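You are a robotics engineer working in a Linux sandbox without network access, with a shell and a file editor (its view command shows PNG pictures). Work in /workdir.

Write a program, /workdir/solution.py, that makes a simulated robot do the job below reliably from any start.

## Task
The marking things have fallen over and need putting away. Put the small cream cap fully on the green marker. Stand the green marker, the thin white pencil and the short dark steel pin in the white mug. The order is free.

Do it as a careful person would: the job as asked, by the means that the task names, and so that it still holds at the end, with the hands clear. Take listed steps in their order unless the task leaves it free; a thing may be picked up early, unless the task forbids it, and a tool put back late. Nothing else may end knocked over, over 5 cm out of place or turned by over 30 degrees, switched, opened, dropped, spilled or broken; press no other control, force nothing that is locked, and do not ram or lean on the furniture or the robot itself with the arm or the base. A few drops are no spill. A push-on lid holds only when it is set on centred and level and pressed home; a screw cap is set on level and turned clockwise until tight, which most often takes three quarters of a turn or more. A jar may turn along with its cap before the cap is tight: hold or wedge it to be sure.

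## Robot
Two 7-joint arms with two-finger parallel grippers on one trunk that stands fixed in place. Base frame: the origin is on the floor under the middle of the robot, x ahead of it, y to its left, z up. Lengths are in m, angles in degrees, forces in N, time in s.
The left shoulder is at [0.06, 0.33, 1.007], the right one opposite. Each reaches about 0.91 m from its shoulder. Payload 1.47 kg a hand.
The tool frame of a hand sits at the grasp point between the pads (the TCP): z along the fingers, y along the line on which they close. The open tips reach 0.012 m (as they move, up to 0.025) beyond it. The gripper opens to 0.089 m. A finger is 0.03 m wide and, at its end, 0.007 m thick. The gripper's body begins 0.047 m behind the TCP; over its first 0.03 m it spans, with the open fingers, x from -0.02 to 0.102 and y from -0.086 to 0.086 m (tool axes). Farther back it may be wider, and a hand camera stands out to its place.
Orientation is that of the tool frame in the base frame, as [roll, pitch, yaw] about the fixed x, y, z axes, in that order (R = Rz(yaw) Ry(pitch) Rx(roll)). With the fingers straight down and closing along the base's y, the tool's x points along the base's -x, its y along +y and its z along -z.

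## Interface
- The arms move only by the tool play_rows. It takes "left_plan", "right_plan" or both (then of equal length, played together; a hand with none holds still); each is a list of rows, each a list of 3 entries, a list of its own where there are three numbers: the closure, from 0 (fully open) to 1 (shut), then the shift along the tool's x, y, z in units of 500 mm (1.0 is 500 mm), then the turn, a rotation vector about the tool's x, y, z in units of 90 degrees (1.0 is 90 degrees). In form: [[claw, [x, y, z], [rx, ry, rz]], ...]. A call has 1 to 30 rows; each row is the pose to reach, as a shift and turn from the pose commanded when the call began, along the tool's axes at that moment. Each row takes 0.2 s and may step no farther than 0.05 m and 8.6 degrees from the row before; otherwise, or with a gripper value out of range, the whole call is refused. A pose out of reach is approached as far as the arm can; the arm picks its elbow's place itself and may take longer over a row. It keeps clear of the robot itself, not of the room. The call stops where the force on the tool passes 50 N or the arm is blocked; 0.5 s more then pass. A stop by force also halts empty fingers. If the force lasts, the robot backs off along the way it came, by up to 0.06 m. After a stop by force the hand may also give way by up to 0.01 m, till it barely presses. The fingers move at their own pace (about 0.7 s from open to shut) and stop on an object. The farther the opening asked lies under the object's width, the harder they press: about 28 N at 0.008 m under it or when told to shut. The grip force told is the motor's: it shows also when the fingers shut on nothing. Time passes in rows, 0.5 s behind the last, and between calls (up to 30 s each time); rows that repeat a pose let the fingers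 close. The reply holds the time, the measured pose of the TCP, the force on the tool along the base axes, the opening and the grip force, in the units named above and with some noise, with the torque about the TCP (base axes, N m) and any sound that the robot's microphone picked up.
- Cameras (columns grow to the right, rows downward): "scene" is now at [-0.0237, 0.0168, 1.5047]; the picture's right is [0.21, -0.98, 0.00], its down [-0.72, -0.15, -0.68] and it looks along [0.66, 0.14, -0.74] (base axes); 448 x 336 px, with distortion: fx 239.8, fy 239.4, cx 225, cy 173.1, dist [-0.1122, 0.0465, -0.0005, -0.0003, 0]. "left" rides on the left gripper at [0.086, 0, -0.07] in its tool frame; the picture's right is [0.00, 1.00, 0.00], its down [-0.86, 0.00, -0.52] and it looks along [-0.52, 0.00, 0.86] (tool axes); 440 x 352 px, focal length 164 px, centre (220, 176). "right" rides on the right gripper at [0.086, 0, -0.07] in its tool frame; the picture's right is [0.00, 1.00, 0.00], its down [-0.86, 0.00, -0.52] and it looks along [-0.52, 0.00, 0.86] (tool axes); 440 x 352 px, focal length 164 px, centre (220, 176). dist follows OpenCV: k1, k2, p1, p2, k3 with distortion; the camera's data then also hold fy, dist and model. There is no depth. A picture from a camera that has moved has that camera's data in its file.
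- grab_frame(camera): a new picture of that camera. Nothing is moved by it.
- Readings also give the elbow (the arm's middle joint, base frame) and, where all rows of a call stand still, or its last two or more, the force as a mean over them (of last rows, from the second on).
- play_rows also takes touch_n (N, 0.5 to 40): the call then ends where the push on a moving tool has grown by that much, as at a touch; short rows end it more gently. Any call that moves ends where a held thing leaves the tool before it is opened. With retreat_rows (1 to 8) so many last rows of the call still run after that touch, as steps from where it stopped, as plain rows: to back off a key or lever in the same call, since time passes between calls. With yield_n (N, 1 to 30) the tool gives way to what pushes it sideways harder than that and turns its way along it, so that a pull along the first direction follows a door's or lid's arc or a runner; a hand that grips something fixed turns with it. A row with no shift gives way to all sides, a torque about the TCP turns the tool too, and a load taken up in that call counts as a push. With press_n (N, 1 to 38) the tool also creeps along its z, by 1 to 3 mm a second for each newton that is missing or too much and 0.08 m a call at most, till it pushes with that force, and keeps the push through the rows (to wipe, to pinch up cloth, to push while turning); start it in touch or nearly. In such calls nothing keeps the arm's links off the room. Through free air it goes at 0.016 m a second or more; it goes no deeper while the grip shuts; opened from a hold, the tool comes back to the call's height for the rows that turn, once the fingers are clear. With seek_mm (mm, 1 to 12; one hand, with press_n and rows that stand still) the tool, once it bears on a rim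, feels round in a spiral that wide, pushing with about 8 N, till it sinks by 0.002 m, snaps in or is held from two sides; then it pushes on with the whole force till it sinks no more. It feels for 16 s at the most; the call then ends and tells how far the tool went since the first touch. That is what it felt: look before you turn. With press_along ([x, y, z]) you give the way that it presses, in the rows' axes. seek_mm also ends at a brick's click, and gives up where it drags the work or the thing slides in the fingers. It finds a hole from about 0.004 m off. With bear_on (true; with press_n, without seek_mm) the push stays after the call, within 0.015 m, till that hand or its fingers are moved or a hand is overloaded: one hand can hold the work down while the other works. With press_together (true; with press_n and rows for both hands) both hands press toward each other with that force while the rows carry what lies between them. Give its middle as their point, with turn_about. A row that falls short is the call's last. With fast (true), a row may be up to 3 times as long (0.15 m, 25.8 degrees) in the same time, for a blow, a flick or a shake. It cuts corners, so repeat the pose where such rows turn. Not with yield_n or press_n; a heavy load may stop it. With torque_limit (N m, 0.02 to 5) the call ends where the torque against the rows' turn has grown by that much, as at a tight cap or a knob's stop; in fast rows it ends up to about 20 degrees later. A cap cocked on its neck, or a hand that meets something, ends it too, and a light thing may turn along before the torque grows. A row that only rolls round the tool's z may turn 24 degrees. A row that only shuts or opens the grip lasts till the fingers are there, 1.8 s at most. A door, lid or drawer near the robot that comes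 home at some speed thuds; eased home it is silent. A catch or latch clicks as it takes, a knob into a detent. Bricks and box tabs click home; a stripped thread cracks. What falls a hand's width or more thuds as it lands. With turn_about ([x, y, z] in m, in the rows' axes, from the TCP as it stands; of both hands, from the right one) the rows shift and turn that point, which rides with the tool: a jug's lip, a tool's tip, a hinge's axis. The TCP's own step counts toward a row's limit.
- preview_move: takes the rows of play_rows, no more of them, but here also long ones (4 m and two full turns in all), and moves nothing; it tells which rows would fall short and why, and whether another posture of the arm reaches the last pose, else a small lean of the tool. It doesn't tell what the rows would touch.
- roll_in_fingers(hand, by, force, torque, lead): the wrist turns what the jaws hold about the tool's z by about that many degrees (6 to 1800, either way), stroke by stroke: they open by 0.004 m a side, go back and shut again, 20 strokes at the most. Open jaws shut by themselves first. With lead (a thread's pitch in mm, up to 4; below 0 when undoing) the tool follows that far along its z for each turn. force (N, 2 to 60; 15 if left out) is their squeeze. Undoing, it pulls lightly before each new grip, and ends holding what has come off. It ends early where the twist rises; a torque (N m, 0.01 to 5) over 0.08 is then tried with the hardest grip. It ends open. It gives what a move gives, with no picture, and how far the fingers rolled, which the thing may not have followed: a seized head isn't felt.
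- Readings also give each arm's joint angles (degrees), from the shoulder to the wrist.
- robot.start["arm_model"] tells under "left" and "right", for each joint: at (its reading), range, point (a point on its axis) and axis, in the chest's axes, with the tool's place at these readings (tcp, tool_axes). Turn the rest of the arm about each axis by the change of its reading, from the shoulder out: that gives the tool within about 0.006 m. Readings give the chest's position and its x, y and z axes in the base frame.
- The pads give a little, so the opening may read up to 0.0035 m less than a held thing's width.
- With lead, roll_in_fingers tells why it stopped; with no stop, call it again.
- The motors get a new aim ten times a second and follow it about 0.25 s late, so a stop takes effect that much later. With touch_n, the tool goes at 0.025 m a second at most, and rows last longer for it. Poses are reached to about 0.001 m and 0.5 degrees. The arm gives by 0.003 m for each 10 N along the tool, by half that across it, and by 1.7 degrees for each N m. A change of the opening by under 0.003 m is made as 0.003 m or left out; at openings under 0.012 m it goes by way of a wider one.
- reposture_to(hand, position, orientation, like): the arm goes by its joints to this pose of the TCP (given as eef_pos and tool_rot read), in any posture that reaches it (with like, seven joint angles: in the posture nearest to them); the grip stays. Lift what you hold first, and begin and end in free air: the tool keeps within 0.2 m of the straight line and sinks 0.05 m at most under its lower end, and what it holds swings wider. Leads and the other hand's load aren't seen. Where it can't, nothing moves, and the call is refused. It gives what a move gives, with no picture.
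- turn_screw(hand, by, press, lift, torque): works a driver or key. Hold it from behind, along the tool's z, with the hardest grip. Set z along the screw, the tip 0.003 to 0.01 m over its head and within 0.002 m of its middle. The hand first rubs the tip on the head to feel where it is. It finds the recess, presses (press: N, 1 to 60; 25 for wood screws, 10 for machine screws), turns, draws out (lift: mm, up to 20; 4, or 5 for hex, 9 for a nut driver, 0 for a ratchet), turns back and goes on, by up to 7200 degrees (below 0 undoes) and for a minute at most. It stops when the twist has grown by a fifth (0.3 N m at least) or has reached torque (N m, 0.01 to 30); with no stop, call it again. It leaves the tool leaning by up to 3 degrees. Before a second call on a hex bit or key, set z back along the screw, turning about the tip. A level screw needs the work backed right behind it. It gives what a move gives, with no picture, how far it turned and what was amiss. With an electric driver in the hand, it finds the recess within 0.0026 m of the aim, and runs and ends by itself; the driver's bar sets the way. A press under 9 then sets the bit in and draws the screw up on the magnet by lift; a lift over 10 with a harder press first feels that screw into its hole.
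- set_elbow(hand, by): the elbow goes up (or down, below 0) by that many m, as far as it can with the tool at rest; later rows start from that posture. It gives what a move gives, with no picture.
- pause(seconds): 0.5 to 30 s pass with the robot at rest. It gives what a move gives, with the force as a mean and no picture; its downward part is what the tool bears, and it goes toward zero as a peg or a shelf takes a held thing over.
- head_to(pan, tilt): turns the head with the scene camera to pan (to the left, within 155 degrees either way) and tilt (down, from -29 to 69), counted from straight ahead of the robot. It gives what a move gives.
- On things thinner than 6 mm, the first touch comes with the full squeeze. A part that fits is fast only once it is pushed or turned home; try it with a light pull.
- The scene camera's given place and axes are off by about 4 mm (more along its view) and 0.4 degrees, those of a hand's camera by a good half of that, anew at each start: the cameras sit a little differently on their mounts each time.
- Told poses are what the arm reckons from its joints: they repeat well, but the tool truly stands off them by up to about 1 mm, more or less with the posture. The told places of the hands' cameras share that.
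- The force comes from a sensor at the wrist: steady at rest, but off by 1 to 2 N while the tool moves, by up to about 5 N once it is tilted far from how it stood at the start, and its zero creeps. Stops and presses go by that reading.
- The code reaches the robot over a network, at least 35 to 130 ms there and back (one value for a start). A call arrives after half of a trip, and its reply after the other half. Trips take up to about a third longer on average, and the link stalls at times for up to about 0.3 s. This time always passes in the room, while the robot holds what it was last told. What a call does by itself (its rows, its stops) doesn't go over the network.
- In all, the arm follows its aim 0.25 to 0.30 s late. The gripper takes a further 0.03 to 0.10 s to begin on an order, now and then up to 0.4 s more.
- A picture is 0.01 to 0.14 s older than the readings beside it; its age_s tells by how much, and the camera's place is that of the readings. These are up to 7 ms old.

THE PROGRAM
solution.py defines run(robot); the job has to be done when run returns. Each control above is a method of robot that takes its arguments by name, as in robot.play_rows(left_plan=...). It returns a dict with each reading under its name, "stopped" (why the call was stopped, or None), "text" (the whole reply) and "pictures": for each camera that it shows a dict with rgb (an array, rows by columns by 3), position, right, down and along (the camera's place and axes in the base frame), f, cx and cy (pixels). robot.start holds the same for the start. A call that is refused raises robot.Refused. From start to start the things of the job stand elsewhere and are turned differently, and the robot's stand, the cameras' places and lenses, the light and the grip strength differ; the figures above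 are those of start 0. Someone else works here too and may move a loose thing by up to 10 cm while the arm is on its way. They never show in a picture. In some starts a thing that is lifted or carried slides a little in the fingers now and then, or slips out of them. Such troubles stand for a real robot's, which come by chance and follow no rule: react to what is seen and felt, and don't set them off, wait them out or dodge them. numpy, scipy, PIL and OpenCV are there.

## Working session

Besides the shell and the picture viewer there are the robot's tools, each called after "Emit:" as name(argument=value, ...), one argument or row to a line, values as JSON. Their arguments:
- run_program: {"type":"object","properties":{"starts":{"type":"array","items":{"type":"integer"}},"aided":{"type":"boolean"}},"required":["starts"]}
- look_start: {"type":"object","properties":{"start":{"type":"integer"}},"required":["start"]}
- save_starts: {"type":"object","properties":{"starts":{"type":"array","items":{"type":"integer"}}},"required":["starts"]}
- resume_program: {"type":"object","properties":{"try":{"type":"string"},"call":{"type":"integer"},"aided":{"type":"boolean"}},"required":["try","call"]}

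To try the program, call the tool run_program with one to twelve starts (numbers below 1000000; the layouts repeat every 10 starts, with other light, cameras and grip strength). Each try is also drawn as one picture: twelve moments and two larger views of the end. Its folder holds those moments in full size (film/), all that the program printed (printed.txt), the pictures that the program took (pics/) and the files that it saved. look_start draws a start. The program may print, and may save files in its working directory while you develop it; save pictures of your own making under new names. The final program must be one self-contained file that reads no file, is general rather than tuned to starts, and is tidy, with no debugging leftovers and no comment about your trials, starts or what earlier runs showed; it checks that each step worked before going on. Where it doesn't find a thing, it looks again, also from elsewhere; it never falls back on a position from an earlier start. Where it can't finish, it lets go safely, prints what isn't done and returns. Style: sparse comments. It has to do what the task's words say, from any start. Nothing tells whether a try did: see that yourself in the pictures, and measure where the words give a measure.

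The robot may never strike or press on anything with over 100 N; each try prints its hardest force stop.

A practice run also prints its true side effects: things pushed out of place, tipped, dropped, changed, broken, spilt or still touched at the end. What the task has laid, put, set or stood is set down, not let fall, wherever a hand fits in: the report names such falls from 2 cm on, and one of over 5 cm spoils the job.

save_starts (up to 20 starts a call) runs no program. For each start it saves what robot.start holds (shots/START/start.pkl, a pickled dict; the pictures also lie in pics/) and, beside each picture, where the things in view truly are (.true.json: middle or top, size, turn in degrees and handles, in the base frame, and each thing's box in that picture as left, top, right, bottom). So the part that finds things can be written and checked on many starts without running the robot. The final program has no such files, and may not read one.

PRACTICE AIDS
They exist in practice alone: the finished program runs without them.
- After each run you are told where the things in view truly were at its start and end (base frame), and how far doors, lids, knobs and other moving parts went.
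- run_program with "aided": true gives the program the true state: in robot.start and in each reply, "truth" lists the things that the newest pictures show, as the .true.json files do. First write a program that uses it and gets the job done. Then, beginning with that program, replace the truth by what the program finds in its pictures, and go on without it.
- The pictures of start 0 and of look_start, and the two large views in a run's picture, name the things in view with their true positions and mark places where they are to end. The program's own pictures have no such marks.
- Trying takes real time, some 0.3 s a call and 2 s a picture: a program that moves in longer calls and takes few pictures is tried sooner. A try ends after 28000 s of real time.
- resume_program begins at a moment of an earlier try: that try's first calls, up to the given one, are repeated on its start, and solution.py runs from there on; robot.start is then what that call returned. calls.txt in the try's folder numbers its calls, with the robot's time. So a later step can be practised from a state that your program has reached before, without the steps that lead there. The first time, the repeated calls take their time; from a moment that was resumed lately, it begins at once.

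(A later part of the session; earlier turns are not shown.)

```bash
cd /workdir && cat src/c_vision.py
```

```text
class Picture:
    """A hand camera's picture, read in log colours at points of the room."""

    def __init__(self, data, pose, opening, shift=np.zeros(3)):
        self.pose, self.eye, self.axes = pose, pose.to_base(CAMERA + shift), CAMERA_AXES @ pose.R.T
        self.f, self.centre = data["f"], np.array([data["cx"], data["cy"]]) - 0.5
        self.whole = np.log(np.asarray(data["rgb"], np.float32) + 10)
        hand = np.zeros(self.whole.shape[:2], np.uint8)
        hand[int(0.81 * len(hand)):] = 1
        for box in hand_boxes(opening)[3:]:
            corners = self.pixels(pose.to_base(np.array(list(product(*np.reshape(box, (3, 2)))))))
            cv2.fillConvexPoly(hand, cv2.convexHull(corners.round().astype(np.int32)), 1)
        self.clear = np.where(hand[..., None], np.nan, self.whole).astype(np.float32)

    def pixels(self, points):
        local = (points - self.eye) @ self.axes.T
        return self.centre + self.f * local[..., :2] / np.maximum(local[..., 2:], 1e-4)

    def read(self, points, image=None):
        """Colours at the points; NaN where they are out of the picture or behind the hand."""
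        image = self.clear if image is None else image
        uv = self.pixels(points).reshape(-1, 2).clip(-9, 9999).astype(np.float32)
        grid = np.pad(uv, ((0, -len(uv) % 1024), (0, 0))).reshape(-1, 1024, 2)
        found = cv2.remap(image, grid, None, cv2.INTER_LINEAR, borderValue=(np.nan,) * 4)
        return found.reshape(-1, 3)[:len(uv)].reshape(points.shape)


def climb(score, start, steps, rounds=5, reach=2):
    """Maximises `score`, which takes many rows of parameters, on ever finer grids."""
    best, steps = np.asarray(start, float), np.asarray(steps, float)
    grid = np.array(list(product(range(-reach, reach + 1), repeat=len(best))))
    for _ in range(rounds):
        tried = best + grid * steps
        scores = score(tried)
        best, steps = tried[np.argmax(scores)], steps / 2
    return best, scores.max()


def camera_shift(picture, opening):
    """How far the camera sits off its told place, from the outline of the open fingertips."""
    w, (x, z), t = opening / 2, (0.015, 0.012), np.linspace(0.15, 0.85, 8)[:, None]
    edges = [([x, w, z], [-x, w, z], [0, -1, 0]), ([x, w, z], [x, w + 0.0074, z], [0, 0, 1]),
             ([x, w + 0.0074, z], [x, w + 0.0074, z - 0.015], [0, 1, 0])]
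    points, outward = (np.vstack([v, v * [1, -1, 1]]) for v in np.hstack(
        [[a + t * np.subtract(b, a), np.tile(n, (len(t), 1))] for a, b, n in edges]))
    light = np.exp(picture.whole / 2)

    def score(shifts):
        near = points - shifts[:, None]
        inner, outer = (picture.read(picture.pose.to_base(near + k * outward), light).mean(-1)
                        for k in (-0.0008, 0.0008))
        return (outer - inner).mean(1)

    return climb(score, np.zeros(3), [0.0015] * 3, reach=5)[0]


# Colours are compared as (darker, bluer, greener) than what lies beside a thing.
TINTS = np.array([[-1 / 3, -1 / 3, -1 / 3], [-1.5, -1.5, 3], [-5, 5, 0]], np.float32)
DARK, WHITE, BLUE, GREEN = (0.42, 0.05, 0), (-0.1, 0.62, 0.3), (0.35, 1.4, 0.75), (0.5, 0.06, 0.72)
SHADED_CREAM, LIT_CREAM = (0.26, -0.38, -0.17), (-0.17, 0.1, 0.08)
# What shows of each thing when it lies: (from, to, radius, colour), measured from its foot.
PARTS = {"pin": [(0, 0.095, 0.005, DARK)],
         "pencil": [(0.015, 0.135, 0.0037, WHITE), (0.005, 0.015, 0.002, DARK), (0.135, 0.146, 0.003, BLUE)],
         "marker": [(0.012, 0.108, 0.0065, GREEN), (0.133, 0.138, 0.0014, DARK)],
         "capped marker": [(0.012, 0.108, 0.0065, GREEN), (0.111, 0.162, 0.0048, LIT_CREAM)],
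         "cap": [(0.002, 0.053, 0.0048, LIT_CREAM)]}
# The same against the grey inside of the mug; None for a part that may show in any colour.
IN_MUG = {"pin": [(0.012, 0.092, 0.005, (0.39, -0.3, -0.2))],
          "pencil": [(0.03, 0.13, 0.0037, None), (0.137, 0.144, 0.003, BLUE)],
          "capped marker": [(0.03, 0.106, 0.0065, (0.25, -0.35, 0.45)), (0.113, 0.158, 0.007, None)]}
SEARCH = np.array([[0.26, 0.86], [-0.42, 0.46]])  # what the hands can reach on a table


def known_mean(values, axis):
    known = ~np.isnan(values)
    count = known.sum(axis)
    return np.where(count > 0, np.where(known, values, 0).sum(axis) / np.maximum(count, 1), np.nan)


def cross_section(picture, centres, ways, radius, image=None):
    """The colour of a round bar through these points, and the colours to its two sides."""
    sight = centres - picture.eye
    across = np.cross(ways, sight)
    across /= np.linalg.norm(across, axis=-1, keepdims=True) + 1e-9
    beside = radius + 0.001 + np.linalg.norm(sight, axis=-1, keepdims=True) / picture.f
    inner = sum(picture.read(centres + k * radius * across, image) for k in (-0.65, 0, 0.65)) / 3
    return inner, [picture.read(centres + k * beside * across, image) for k in (-1, 1)]


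def likeness(contrast, colour):
    tint, size = contrast @ TINTS.T, np.linalg.norm(colour)
    along = tint @ np.float32(colour / size)
    off = np.sqrt(np.maximum((tint * tint).sum(-1) - along * along, 0))
    return np.tanh(np.maximum(along - 0.7 * off, 0) / (0.6 * size))


def evidence(pictures, centres, ways, radius, colour, one_sided=0.2):
    """0 to 1 for each point: how much a bar of that colour shows there. NaN where no picture sees it."""
    found = []
    for picture in pictures:
        inner, sides = cross_section(picture, centres, ways, radius)
        a, b = (likeness(inner - side, colour) for side in sides)
        found.append(np.minimum(a, b) + one_sided * np.abs(a - b))
    return known_mean(np.array(found), 0)


def standing_out(picture, centres, ways, radius, image=None):
    """0 to 1 for each point: how much a bar of any colour shows there."""
    inner, sides = cross_section(picture, centres, ways, radius, image)
    a, b = ((inner - side) @ TINTS.T * [1, 0.7, 0.7] for side in sides)
    return np.tanh(np.sqrt(np.maximum((a * b).sum(-1), 0)) / 0.22)


def average(found, unseen=0.35):
    return np.where(np.isnan(found), unseen, found).mean(-1)


def agreed(scores):
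    """The mean over the views that see a place; of several views, one alone counts half."""
    return np.nansum(scores, 0) / np.maximum((~np.isnan(scores)).sum(0), min(len(scores), 2))


def grid(height, step, window=SEARCH):
    x, y = np.meshgrid(*(np.arange(a, b, step) for a, b in window), indexing="ij")
    return np.dstack([x, y, np.full_like(x, height)])


def around(point, reach):
    return np.add.outer(point[:2], [-reach, reach])


def peaks(scores, count, apart):
    tops = np.argwhere((scores == ndimage.maximum_filter(scores, apart)) & (scores > 0.1))
    return [tuple(k) for k in tops[np.argsort(-scores[tuple(tops.T)])[:count]]]


def table_height(pictures, low, high):
    """The height at which two views agree best."""
    details = [p.clear - cv2.GaussianBlur(p.whole, (0, 0), 5) for p in pictures]

    def agreement(height):
        a, b = (p.read(grid(height, 0.004), image).mean(-1).clip(-0.2, 0.2) for p, image in zip(pictures, details))
        both = ~np.isnan(a + b)
        return np.corrcoef(a[both], b[both])[0, 1] if both.sum() > 2000 else -1

    heights = np.arange(low, high, 0.004)
    best = heights[np.argmax([agreement(h) for h in heights])]
    return climb(lambda rows: np.array([agreement(h) for h, in rows]), [best], [0.002], 3)[0][0]


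def lying_score(pictures, kind, feet, ups):
    feet, ups = feet[:, None], ups[:, None]
    total = weight = 0
    for a, b, radius, colour in PARTS[kind]:
        s = np.linspace(a, b, 2 + int((b - a) / 0.002))[:, None]
        share = np.sqrt(b - a)
        total, weight = total + share * average(evidence(pictures, feet + s * ups, ups, radius, colour)), weight + share
    a, b, radius, colour = PARTS[kind][0]
    beyond = [average(evidence(pictures, feet + s[:, None] * ups, ups, radius, colour), 0)
              for s in (a - np.linspace(0.005, 0.014, 4), b + np.linspace(0.013, 0.022, 4))]
    return total / weight - 0.5 * np.maximum(*beyond)


def fit_lying(pictures, rod, slack=0.004):
    """The best match near `rod`, and its score."""
    half = LENGTH[rod.kind] / 2
    middle, side = rod.middle, np.cross(Z, rod.up)

    def place(rows):
        ups = rod.up * np.cos(rows[:, 2:]) + side * np.sin(rows[:, 2:])
        return middle + rows[:, :1] * rod.up + rows[:, 1:2] * side - half * ups, ups

    def score(rows):
        return lying_score(pictures, rod.kind, *place(rows))

    rows = np.array(list(product(np.arange(-slack, slack + 0.001, 0.004), (-0.002, 0, 0.002), (-0.05, 0, 0.05))))
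    best, top = climb(score, rows[np.argmax(score(rows))], [0.002, 0.0012, 0.025], 4)
    return top, Rod(rod.kind, *(v[0] for v in place(best[None])))


def find_lying(pictures, kind, table, allowed, window=SEARCH):
    a, b, radius, colour = PARTS[kind][0]
    step = 0.002
    points = grid(table + RADIUS[kind], step, window)
    inside, yaws, maps = allowed(points), np.arange(0, 180, 7.5), []
    n = int(min(b - a, 0.07) / step / 2)
    for k, yaw in enumerate(yaws):
        if k % 3 == 0:
            found = np.zeros(inside.shape, np.float32)
            found[inside] = np.nan_to_num(evidence(pictures, points[inside], toward(yaw + 7.5), radius, colour))
        offsets = np.dstack(np.meshgrid(*[np.arange(-n, n + 1.0)] * 2, indexing="ij"))
        line = np.maximum(1 - segment_distance(offsets, -n * toward(yaw)[:2], n * toward(yaw)[:2]), 0)
        maps.append(cv2.filter2D(found, -1, line / line.sum(), borderType=cv2.BORDER_CONSTANT))
    fits = [(0, None)]
    for k in peaks(np.max(maps, 0), 4, 15):
        way = toward(yaws[np.argmax(maps, 0)[k]])
        for up in (way, -way)[:len(PARTS[kind])]:
            fits.append(fit_lying(pictures, Rod(kind, points[k] - (a + b) / 2 * up, up), 0.032))
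    return max(fits, key=lambda fit: fit[0])


def search(score, height, allowed, window):
    """The best place on a level for something round."""
    points = grid(height, 0.003, window)
    inside = allowed(points)
    scores = np.zeros(inside.shape)
    scores[inside] = score(points[inside])
    fits = [climb(score, points[k], [0.0015, 0.0015, 0], 4) for k in peaks(scores, 3, 9)]
    return max(fits, key=lambda fit: fit[1], default=(None, 0))


def find_standing_cap(pictures, table, allowed, window=SEARCH):
    def score(feet):
        found = []
        for picture in pictures:
            sight = feet - picture.eye
            steep = np.abs(sight[:, 2:]) / (np.linalg.norm(sight[:, :2], axis=1, keepdims=True) + 1e-6)
            bulge = 0.006 * steep
            side, ends = (evidence([picture], feet[:, None] + h[..., None] * Z, Z, 0.0068, SHADED_CREAM) for h in
                          (np.linspace(0.002, 0.052, 11) - 0.8 * bulge,
                           (bulge + 0.004) * [-1, -1.5, 1, 1.5] + [0, 0, 0.055, 0.055]))
            seen = average(side) - 0.6 * np.maximum(average(ends[:, :2], 0), average(ends[:, 2:], 0))
            found.append(np.where((steep[:, 0] < 3.2) & (np.isnan(side).mean(1) < 0.4), seen, np.nan))
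        return agreed(found)

    foot, top = search(score, table, allowed, window)
    return top, Rod("cap", foot, Z)


def mouth_darkness(picture, cap):
    """How much darker the middle of the cap's foot end is than the cap's back."""
    spots = 0.002 * np.array([Z, -Z, np.cross(cap.up, Z), np.cross(Z, cap.up), 0 * Z])
    mouth = picture.read(cap.at(np.linspace(-0.003, 0.004, 8))[:, None] + spots).mean((1, 2))
    return np.nan_to_num(np.nanmean(picture.read(cap.at(np.linspace(0.01, 0.04, 8)) + 0.007 * Z)) - mouth).max()


def rim_line(picture, centres):
    """Up to 1 for points all round each mug's rim: how clearly a dark line runs along it there."""
    ring = np.array([toward(a) for a in range(0, 360, 10)])
    points, ways = centres[:, None] + 0.079 * Z + 0.0425 * ring, np.cross(Z, ring)
    sight = points - picture.eye
    step = 1.6 * np.linalg.norm(sight, axis=-1, keepdims=True) / picture.f
    across = np.cross(ways, sight)
    across *= step / np.linalg.norm(across, axis=-1, keepdims=True)

    def light(shift):
        return picture.read(points + shift).mean(-1)

    line, found = light(0), 0
    for side in (across, -across):
        rise, drift = light(side) - line, light((side + step * ways) / 2) - light((side - step * ways) / 2)
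        found += rise / np.sqrt(rise ** 2 + 4 * drift ** 2 + 0.05 ** 2) / 2
    return found


def find_mug(pictures, table, allowed, window=SEARCH):
    """By its dark rim, and its near wall, which is warmer in colour than its inside."""
    def score(centres):
        rim, found = centres[:, None] + 0.079 * Z, []
        for picture in pictures:
            near = flat(picture.eye - centres)
            near /= np.linalg.norm(near, axis=1, keepdims=True)
            near = np.stack([near @ turn(Z, a) for a in range(-50, 51, 25)], 1)
            warm = (picture.read(rim + 0.028 * near) - picture.read(rim + 0.041 * near - 0.03 * Z)) @ TINTS[1]
            line = rim_line(picture, centres)
            seen = average(line, 0.2) * (0.5 + 0.5 * average(np.clip(warm / 0.3, 0, 1), 0.5))
            found.append(np.where(np.isnan(line).mean(1) < 0.3, seen, np.nan))
        return agreed(found)

    centre, top = search(score, table, allowed, window)
    return top, centre


def wood_margins(pictures, table, rods=()):
    """A function that tells how far inside the bare table top points are (below 0: outside)."""
    step = 0.005
    points = grid(table, step)
    wood = np.zeros(points.shape[:2], bool)
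    for picture in pictures:
        tints = picture.read(points) @ TINTS.T
        off = tints - np.median(tints[tints[..., 0] < np.nanpercentile(tints[..., 0], 25)], axis=0)
        wood |= (off[..., 0] < 0.5) & (np.abs(off[..., 1]) < 0.22)
    for rod in rods:
        wood |= rod.distance(points) < 0.012
    wood = ndimage.binary_opening(ndimage.median_filter(wood, 3), iterations=2)
    margins = step * (ndimage.distance_transform_edt(wood) - ndimage.distance_transform_edt(~wood))
    return lambda at: ndimage.map_coordinates(margins, np.moveaxis(at[..., :2] - SEARCH[:, 0], -1, 0) / step,
                                              order=1, cval=-1)


def fit_held(rod, pose, score, slack, pivot=40):
    """The held rod as it best fits `score`; between flat pads it can only slide and swivel."""
    side = np.cross(pose.R[:, 1], rod.up)
    pad = (pose.to_base(0.018 * Z) - rod.foot) @ rod.up

    def place(rows):
        ups = rod.up * np.cos(rows[:, 2:]) + side * np.sin(rows[:, 2:])
        return rod.at(pad) + rows[:, 1:2] * side + (rows[:, :1] - pad) * ups, ups

    def rated(rows):
        feet, ups = place(rows)
        return score(feet[:, None], ups[:, None]) - np.abs(rows) @ [2, 4, 0.12]

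    rows = np.array(list(product(np.arange(-0.012, 0.0121, 0.003), np.arange(-slack, slack + 1e-4, 0.002),
                                 np.radians(np.arange(-pivot, pivot + 1, 1.5)))))
    best, top = climb(rated, rows[np.argmax(rated(rows))], [0.0015, 0.001, 0.015], 4)
    return top, Rod(rod.kind, *(v[0] for v in place(best[None])))


def fit_newcomer(picture, before, rod, pose, length, slack):
    """A held rod whose lowest `length` has come into view since the earlier picture."""
    radius, change = 0.0068 if rod.kind == "cap" else RADIUS[rod.kind], picture.clear - before.clear
    s = np.linspace(0.008 if rod.kind == "pencil" else 0.001, length, 24)[:, None]

    def score(feet, ups):
        body, beyond = (standing_out(picture, feet + along * ups, ups, radius, change)
                        for along in (s, -np.c_[[0.004, 0.006, 0.009]]))
        return average(body) - 0.25 * average(beyond, 0)

    return fit_held(rod, pose, score, slack)


def fit_held_marker(picture, marker, pose):
    """The marker's front, as the hand with the cap sees it."""
    def score(feet, ups):
        inner, sides = cross_section(picture, feet + np.linspace(0.086, 0.106, 6)[:, None] * ups, ups, 0.0065, picture.whole)
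        green = np.tanh(np.minimum(*((inner - side) @ TINTS[2] for side in sides)) / 0.5)
        inner, sides = cross_section(picture, feet + np.c_[[0.135, 0.138]] * ups, ups, 0.001, picture.whole)
        dark = np.tanh(np.minimum(*((inner - side) @ TINTS[0] for side in sides)) / 0.8)
        return (average(green, 0) + average(dark, 0)) / 2

    return fit_held(marker, pose, score, 0.004, 30)


def leanings(kind):
    """Feet and directions for all the ways that the thing can lean in the mug, from the mug's base."""
    reach = MUG_INNER - RADIUS[kind]
    feet = [r * reach * toward(a) for r, step in ((0, 360), (0.35, 45), (0.7, 15), (1, 15)) for a in range(0, 360, step)]
    feet, rests = np.moveaxis(list(product(feet, [reach * toward(a) for a in range(0, 360, 6)])), 1, 0)
    height = np.minimum(np.sqrt(LENGTH[kind] ** 2 - ((rests - feet) ** 2).sum(1)), MUG_HEIGHT - MUG_FLOOR)
    ups = rests - feet + height[:, None] * Z
    return (feet + MUG_FLOOR * Z)[:, None], (ups / np.linalg.norm(ups, axis=1, keepdims=True))[:, None]


def find_in_mug(pictures, mug, kind, expected=None):
    feet, ups = leanings(kind)
    parts, weights = [], []
    for a, b, radius, colour in IN_MUG[kind]:
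        points, found = feet + np.linspace(a, b, 3 + int((b - a) / 0.006))[:, None] * ups, []
        for picture in pictures:
            eye = picture.eye - mug
            rise = np.maximum(MUG_HEIGHT - points[..., 2:], 0) / (eye[2] - points[..., 2:])
            hidden = (rise[..., 0] > 0) & (np.linalg.norm(flat(points + rise * (eye - points)), axis=-1) > 0.036)
            seen = (standing_out(picture, mug + points, ups, radius) if colour is None else
                    evidence([picture], mug + points, ups, radius, colour, 0.35))
            found.append(np.where(hidden, np.nan, seen ** 2))
        found = np.hstack(found)
        parts.append(np.nansum(found, 1) / (0.8 * (~np.isnan(found)).sum(1) + 0.2 * found.shape[1]))
        weights.append(1 if colour else 0.5)
    scores = np.exp(np.average(np.log(np.add(parts, 0.02)), 0, weights))
    off = 0 if expected is None else expected.distance(feet + np.c_[[0, LENGTH[kind]]] * ups).sum(1)
    best = np.argmax(scores - 2 * off)
    return scores.max(), Rod(kind, feet[best, 0], ups[best, 0])
```

```bash
cd /workdir && sed -n 1,330p src/d_job.py
```

```text
def cheapest(options):
    return min(options, key=lambda option: option[0])


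def short_of(value, wanted):
    """0 where the value is as large as wanted, 1 where it is down to nothing."""
    return max(0.0, 1 - value / wanted)


class Job:
    def __init__(self, robot):
        self.robot = robot
        self.state = dict(robot.start)
        self.left, self.right = self.arms = [Arm(robot, self.state, side) for side in ("left", "right")]
        self.table = table_height([arm.picture(robot.start) for arm in self.arms],
                                  0.55, min(arm.pose.p[2] for arm in self.arms) - 0.1)
        self.table_felt = False
        self.margin = self.mug = self.home = None
        self.lying = {}
        self.stood = {}  # measured from the mug's base
        self.mistaken = defaultdict(list)
        self.capped = False

    def other(self, arm):
        return self.right if arm is self.left else self.left

    # ---- free space and travel

    def clearance(self, points, skip=None):
        """Distance to what is known to be there, the table aside."""
        found = [np.ones(points.shape[:-1])]
        found += [rod.distance(points) for rod in self.lying.values() if rod.kind != skip]
        if self.mug is not None:
            found.append(ring_distance(points, self.mug, MUG_INNER, MUG_OUTER, MUG_HEIGHT))
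            found += [rod.distance(points - self.mug) for rod in self.stood.values()]
        return np.min(found, axis=0)

    def leeway(self, points):
        """Distance to the space round the mug that its handle or what leans in it may take up."""
        if self.mug is None:
            return np.ones(points.shape[:-1])
        height = max([0.07] + [LENGTH[kind] + MUG_FLOOR for kind in self.stood if kind != "pin"])
        return ring_distance(points, self.mug, -1, MUG_HANDLE, height)

    def room(self, arm, poses):
        outline = arm.outline()
        points = np.array([pose.to_base(outline) for pose in poses])
        return np.array([self.clearance(points).min(1), self.leeway(points).min(1) + 0.005,
                         points[..., 2].min(1) - self.table, self.other(arm).distance(points).min(1)])

    def lifted_clear(self, arm, pose):
        raised = [pose.moved(h * Z) for h in np.arange(0, 0.13, 0.02)]
        return raised[np.argmax(np.minimum(self.room(arm, raised)[:3].min(0), 0.015))]

    def route(self, arm, goal):
        """The lowest way to the goal that keeps clear of everything."""
        start = arm.pose
        wanted = np.minimum(self.room(arm, [start, goal]).min(1) - 0.002, 0.02)[:, None]
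        ways = [[start, goal]]
        for lift, back in product(np.arange(0, 0.2, 0.03), (0, 0.06)):
            height = max(start.p[2], goal.p[2]) + lift
            vias = [Pose(flat(end.p) + height * Z - back * unit(flat(end.p - arm.shoulder)), end.R)
                    for end in (start, goal)]
            ways.append([start] + vias + [goal])
        best = None
        for way in ways:
            legs = [(a, b) for a, b in zip(way, way[1:]) if np.linalg.norm(a.p - b.p) > 0.001 or a.R is not b.R]
            dense = [pose for a, b in legs for pose in arm.line(a, b, 0.012)] or [goal]
            lack = (wanted - self.room(arm, dense)).max()
            lack = max(lack, min(0, arm.spare_reach(goal), arm.spare_reach(start)) - min(map(arm.spare_reach, dense)))
            if best is None or lack < best[0]:
                best = lack, [pose for a, b in legs for pose in arm.line(a, b)] or [goal]
            if lack <= 1e-6:
                break
        return best[1]

    def check_loads(self):
        for arm in self.arms:
            if arm.load is not None and not arm.holds(arm.load.kind):
                kind, arm.load = arm.load.kind, None
                raise Setback(f"the {kind} slipped out of the {arm.side} hand")

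    def go(self, arm, goal, within=0.006):
        stopped = None
        for attempt in range(4):
            pose = arm.pose
            if np.linalg.norm(pose.p - goal.p) < within and np.abs(pose.R - goal.R).max() < 8 * within:
                return
            if attempt == 3 or "force" in (stopped or ""):
                break
            if attempt == 2:
                self.unwind(arm)
            stopped = arm.play(self.route(arm, goal))
            self.check_loads()
        raise Setback(f"the {arm.side} hand did not get there ({stopped or 'out of reach'})")

    def make_way(self, arm):
        rest = Pose(np.array([0.42, arm.sign * 0.36, self.table + 0.23]), aim(-arm.sign * 20, 25))
        self.go(arm, rest, 0.03)
        if arm.load is None and arm.wound_up():
            self.unwind(arm)
            self.go(arm, rest, 0.03)

    def unwind(self, arm):
        """Brings the joints back to an easy posture, in free air."""
        side = arm.sign * (0.33 if arm.load is None else 0.1)
        arm.play(self.route(arm, Pose(np.array([0.44, side, self.table + 0.27]), arm.pose.R)))
        for ahead, height, tilt in ((0.48, 0.36, 45), (0.56, 0.42, 70), (0.5, 0.5, 60)):
            orientation = Rotation.from_matrix(aim(0, tilt)).as_euler("xyz", degrees=True)
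            try:
                arm.take(self.robot.reposture_to(hand=arm.side, position=[ahead, side, float(self.table + height)],
                                                 orientation=orientation.tolist(), like=[0, -30, 0, 120, 0, 45, 0]))
                break
            except self.robot.Refused:
                continue
        self.check_loads()

    # ---- looking

    def view(self, arm, pose):
        self.go(arm, self.lifted_clear(arm, pose), 0.03)
        return arm.look()

    def overview(self, places):
        pictures = []
        for arm in sorted(self.arms, key=lambda a: -a.pose.p[2]):
            self.make_way(arm)
            arm.grip(OPEN)
        for arm in self.arms:
            for x, y, tilt in places:
                place = np.array([x, arm.sign * y, self.table + 0.19])
                pictures.append(self.view(arm, Pose(place, aim(-arm.sign * 10, tilt))))
            self.make_way(arm)
        return pictures

    def plausible(self, kind, points):
        free = self.margin(points) > (-0.06 if kind == "mug" else -0.02)
        for place in self.mistaken[kind]:
            free &= np.linalg.norm(flat(points - place), axis=-1) > 0.04
        return free

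    def find(self, pictures, kind, window=SEARCH):
        """How well the likeliest place on the table matches the thing, and the thing at that place."""
        def allowed(points):
            free, points = self.plausible(kind, points), flat(points)
            if self.mug is not None:
                free &= np.linalg.norm(points - flat(self.mug), axis=-1) > MUG_OUTER
            for rod in self.lying.values():
                free &= (rod.kind == kind) | (rod.distance(points + rod.foot[2] * Z) > 0.003)
            return free

        fits = [find_standing_cap(pictures, self.table, allowed, window)] if kind == "cap" else []
        if not fits or fits[0][0] < 0.7:
            fits.append(find_lying(pictures, kind, self.table, allowed, window))
        return max(fits, key=lambda fit: fit[0])

    def level(self, pictures):
        """Refines the table's height by where the views of a lying thing cross."""
        for kind, picture in product(("marker", "pencil", "pin"), pictures):
            score, rod = self.find([picture], kind)
            if score > 0.55:
                sight, rises = rod.middle - picture.eye, np.arange(-0.016, 0.016, 0.001)
                feet = rod.foot + rises[:, None] * sight / sight[2]
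                self.table += rises[np.argmax(lying_score(pictures, kind, feet, np.tile(rod.up, (len(feet), 1))))]
                return

    def sought(self):
        kinds = ["capped marker", "pencil", "pin"] if self.capped else ["marker", "pencil", "pin", "cap"]
        return [kind for kind in kinds if kind not in self.stood and kind not in self.lying]

    def survey(self):
        """Looks the table over for the mug and for all that is not in it, from more places if need be."""
        for count, places in enumerate(VIEWS):
            pictures = self.overview(places)
            if self.margin is None:
                self.margin = wood_margins(pictures, self.table)
                self.level(pictures)
            if count == 0:
                self.lying, first, mug = {}, pictures, None
            if mug is None:
                score, found = find_mug(pictures, self.table, partial(self.plausible, "mug"))
                if score > MUG_MATCH:
                    self.mug = mug = found
            for kind in self.sought():
                score, rod = self.find(pictures, kind)
                if score > 0.42:
                    self.lying[kind] = rod
            if mug is not None and set(self.sought()) & set(IN_MUG):
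                self.stood.update(self.look_in_mug(self.sought()))
            if mug is not None and not self.sought():
                break
            self.mistaken.clear()
        if self.home is None and self.lying:
            self.margin = wood_margins(first, self.table, self.lying.values())
            self.home = flat(np.mean([rod.middle for rod in self.lying.values()], axis=0))

    def locate_mug(self, pictures):
        score, mug = find_mug(pictures, self.table, lambda points: self.margin(points) > -0.06, around(self.mug, 0.06))
        if score < MUG_MATCH:
            self.mistaken["mug"].append(self.mug)
        if score < MUG_MATCH or np.linalg.norm(mug - self.mug) > 0.02:
            raise Setback("the mug is not where it was")
        return mug

    def look_in_mug(self, kinds):
        """Those of the things that are seen standing in the mug."""
        arm = min(self.arms, key=lambda a: np.linalg.norm(a.shoulder - self.mug))
        self.make_way(self.other(arm))
        self.make_way(arm)
        arm.grip(OPEN)
        yaw = heading(self.mug - arm.shoulder)
        R = aim(yaw, 45)
        pictures = [self.view(arm, Pose(self.mug + 0.32 * Z - 0.11 * toward(yaw + side) - R @ CAMERA, R))
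                    for side in (-60, 0, 60)]
        self.make_way(arm)
        self.mug = self.locate_mug(pictures)
        fits = {kind: find_in_mug(pictures, self.mug, kind) for kind in kinds if kind in IN_MUG}
        return {kind: rod for kind, (score, rod) in fits.items() if score > STOOD_MATCH}

    def inspect(self, arm, rod, yaw):
        """Finds the thing anew from close by."""
        R = aim(yaw)
        offsets = [0.08 * R[:, 1], -0.08 * R[:, 1]] if rod.upright else [-0.05 * R[:, 0]]
        pictures = [self.view(arm, Pose(flat(rod.middle) + (self.table + 0.11) * Z + d, R)) for d in offsets]
        score, found = self.find(pictures, rod.kind, around(rod.middle, 0.13))
        if score < 0.55:
            self.mistaken[rod.kind].append(rod.middle)
            raise Setback(f"the {rod.kind} is not where it seemed to be")
        self.lying[rod.kind] = found
        if np.linalg.norm(found.middle - rod.middle) > 0.03 or found.upright != rod.upright:
            raise Setback(f"the {rod.kind} has moved")
        if found.kind == "cap" and not found.upright:
            self.lying["cap"] = self.mouth_first(arm, found)

    def mouth_first(self, arm, cap):
        """Looks at both ends of the lying cap to tell which is the mouth."""
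        ends = cap, cap.flipped()
        views = [[Pose(cap.middle + 0.18 * Z - 0.14 * end.up - R @ CAMERA, R) for end in ends]
                 for R in (aim(heading(cap.up) + a, 15) for a in (90, -90))]
        views = min(views, key=lambda pair: abs(arm.twist(pair[0])))
        return ends[np.argmax([mouth_darkness(self.view(arm, pose), end) for pose, end in zip(views, ends)])]

    def confirm(self, arm, rod):
        """Makes sure that the thing is still under the fingers."""
        picture = arm.look()
        if rod.upright:
            score, _ = find_standing_cap([picture], self.table, lambda p: p[..., 2] > 0, around(rod.foot, 0.006))
        else:
            score, _ = fit_lying([picture], rod)
        if score < 0.3:
            raise Setback(f"the {rod.kind} has moved")

    # ---- picking up and putting down

    def hand_cost(self, arm, pose, kind):
        points, other = pose.to_base(hand_points(JAWS[kind])), self.other(arm)
        return (max(arm.strain(pose), arm.strain(pose.moved(0.03 * Z))) + 0.3 * np.linalg.norm(pose.p - arm.shoulder)
                + 1.25 * short_of(self.clearance(points, kind).min(), 0.01)
                + 0.4 * min(short_of(self.leeway(points).min(), 0.01), 2)
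                + (other.load is not None and short_of(other.distance(points).min(), 0.04)))

    def grasp_from_above(self, rod, s, way):
        return Pose(flat(rod.at(s)) + (self.table + TIP + 0.001) * Z, aim(heading(way)))

    def grasps(self, rod):
        """The grasps that suit the thing's next step, with the camera over the end that is to go up."""
        arms = {"cap": [self.right], "marker": [self.left]}.get(rod.kind, self.arms)
        if rod.upright:
            for yaw, tilt in product(range(0, 360, 15), (0, 20)):
                R = aim(yaw, tilt)
                pose = Pose(flat(rod.foot) + (self.table + 0.035) * Z - 0.018 * R[:, 2], R)
                yield self.hand_cost(self.right, pose, "cap") + tilt / 50 + abs(yaw - 90) / 900, self.right, pose
            return
        for one, s, arm in product([rod, rod.flipped()] if rod.kind == "pin" else [rod], HOLDS[rod.kind], arms):
            pose = self.grasp_from_above(one, s, one.up)
            cost = self.hand_cost(arm, pose, rod.kind) + 3 * abs(s - HOLDS[rod.kind][0])
            if rod.kind in IN_MUG and self.mug is not None:
                cost += 3 * max(0, np.linalg.norm(flat(self.mug - arm.shoulder)) - 0.7)
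            yield cost + abs(arm.twist(pose)) / 1000, arm, pose

    def any_grasps(self, rod):
        free = [arm for arm in self.arms if arm.load is None]
        for share, sense, arm in product(np.linspace(0, 1, 11), (1, -1), free):
            pose = self.grasp_from_above(rod, share * LENGTH[rod.kind], sense * rod.up)
            yield self.hand_cost(arm, pose, rod.kind) + 0.4 * abs(share - 0.5), arm, pose

    def choose_grasp(self, kind):
        """Arm, pose and the thing to take, and whether that only serves to lay it or a neighbour out better."""
        rod = self.lying[kind]
        options = [(*cheapest(self.grasps(rod)), kind, False)]
        if options[0][0] > 1:
            for near in self.lying.values():
                if not near.upright and near.distance(rod.points()).min() < 0.03:
                    cost, arm, pose = cheapest(self.any_grasps(near))
                    options.append((cost + (0.3 if near is rod else 0.5), arm, pose, near.kind, True))
        return cheapest(options)[1:]

    def pick(self, kind):
        for _ in range(4):
            arm, pose, taken, _ = self.choose_grasp(kind)
            self.clear_for(arm)
            self.inspect(arm, self.lying[taken], heading(pose.R[:, 0]))
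            arm, pose, now, interim = self.choose_grasp(kind)
            if now == taken:
                self.clear_for(arm)
                self.grasp(arm, taken, pose)
                if not interim:
                    return arm
                self.put_down(arm)
        raise Setback(f"found no good grasp of the {kind}")

    def clear_for(self, arm):
        if self.other(arm).load is None:
            self.make_way(self.other(arm))

    def lower(self, arm, goal, doubt, deeper):
        """Goes down till it touches, slowly from `doubt` above the goal; tells how far above that it was."""
        touched = arm.play(arm.line(arm.pose, goal.moved(doubt * Z), 0.005), touch_n=4)
        touched = touched or arm.slide(-(doubt + deeper) * Z, 0.001, touch_n=2.5)
        return arm.pose.p[2] - goal.p[2] if touched else None

    def feel_table(self, height):
        rise = (height - self.table) * Z
        self.table, self.table_felt = height, True
        self.mug = None if self.mug is None else self.mug + rise
        for rod in self.lying.values():
            rod.foot = rod.foot + rise
```

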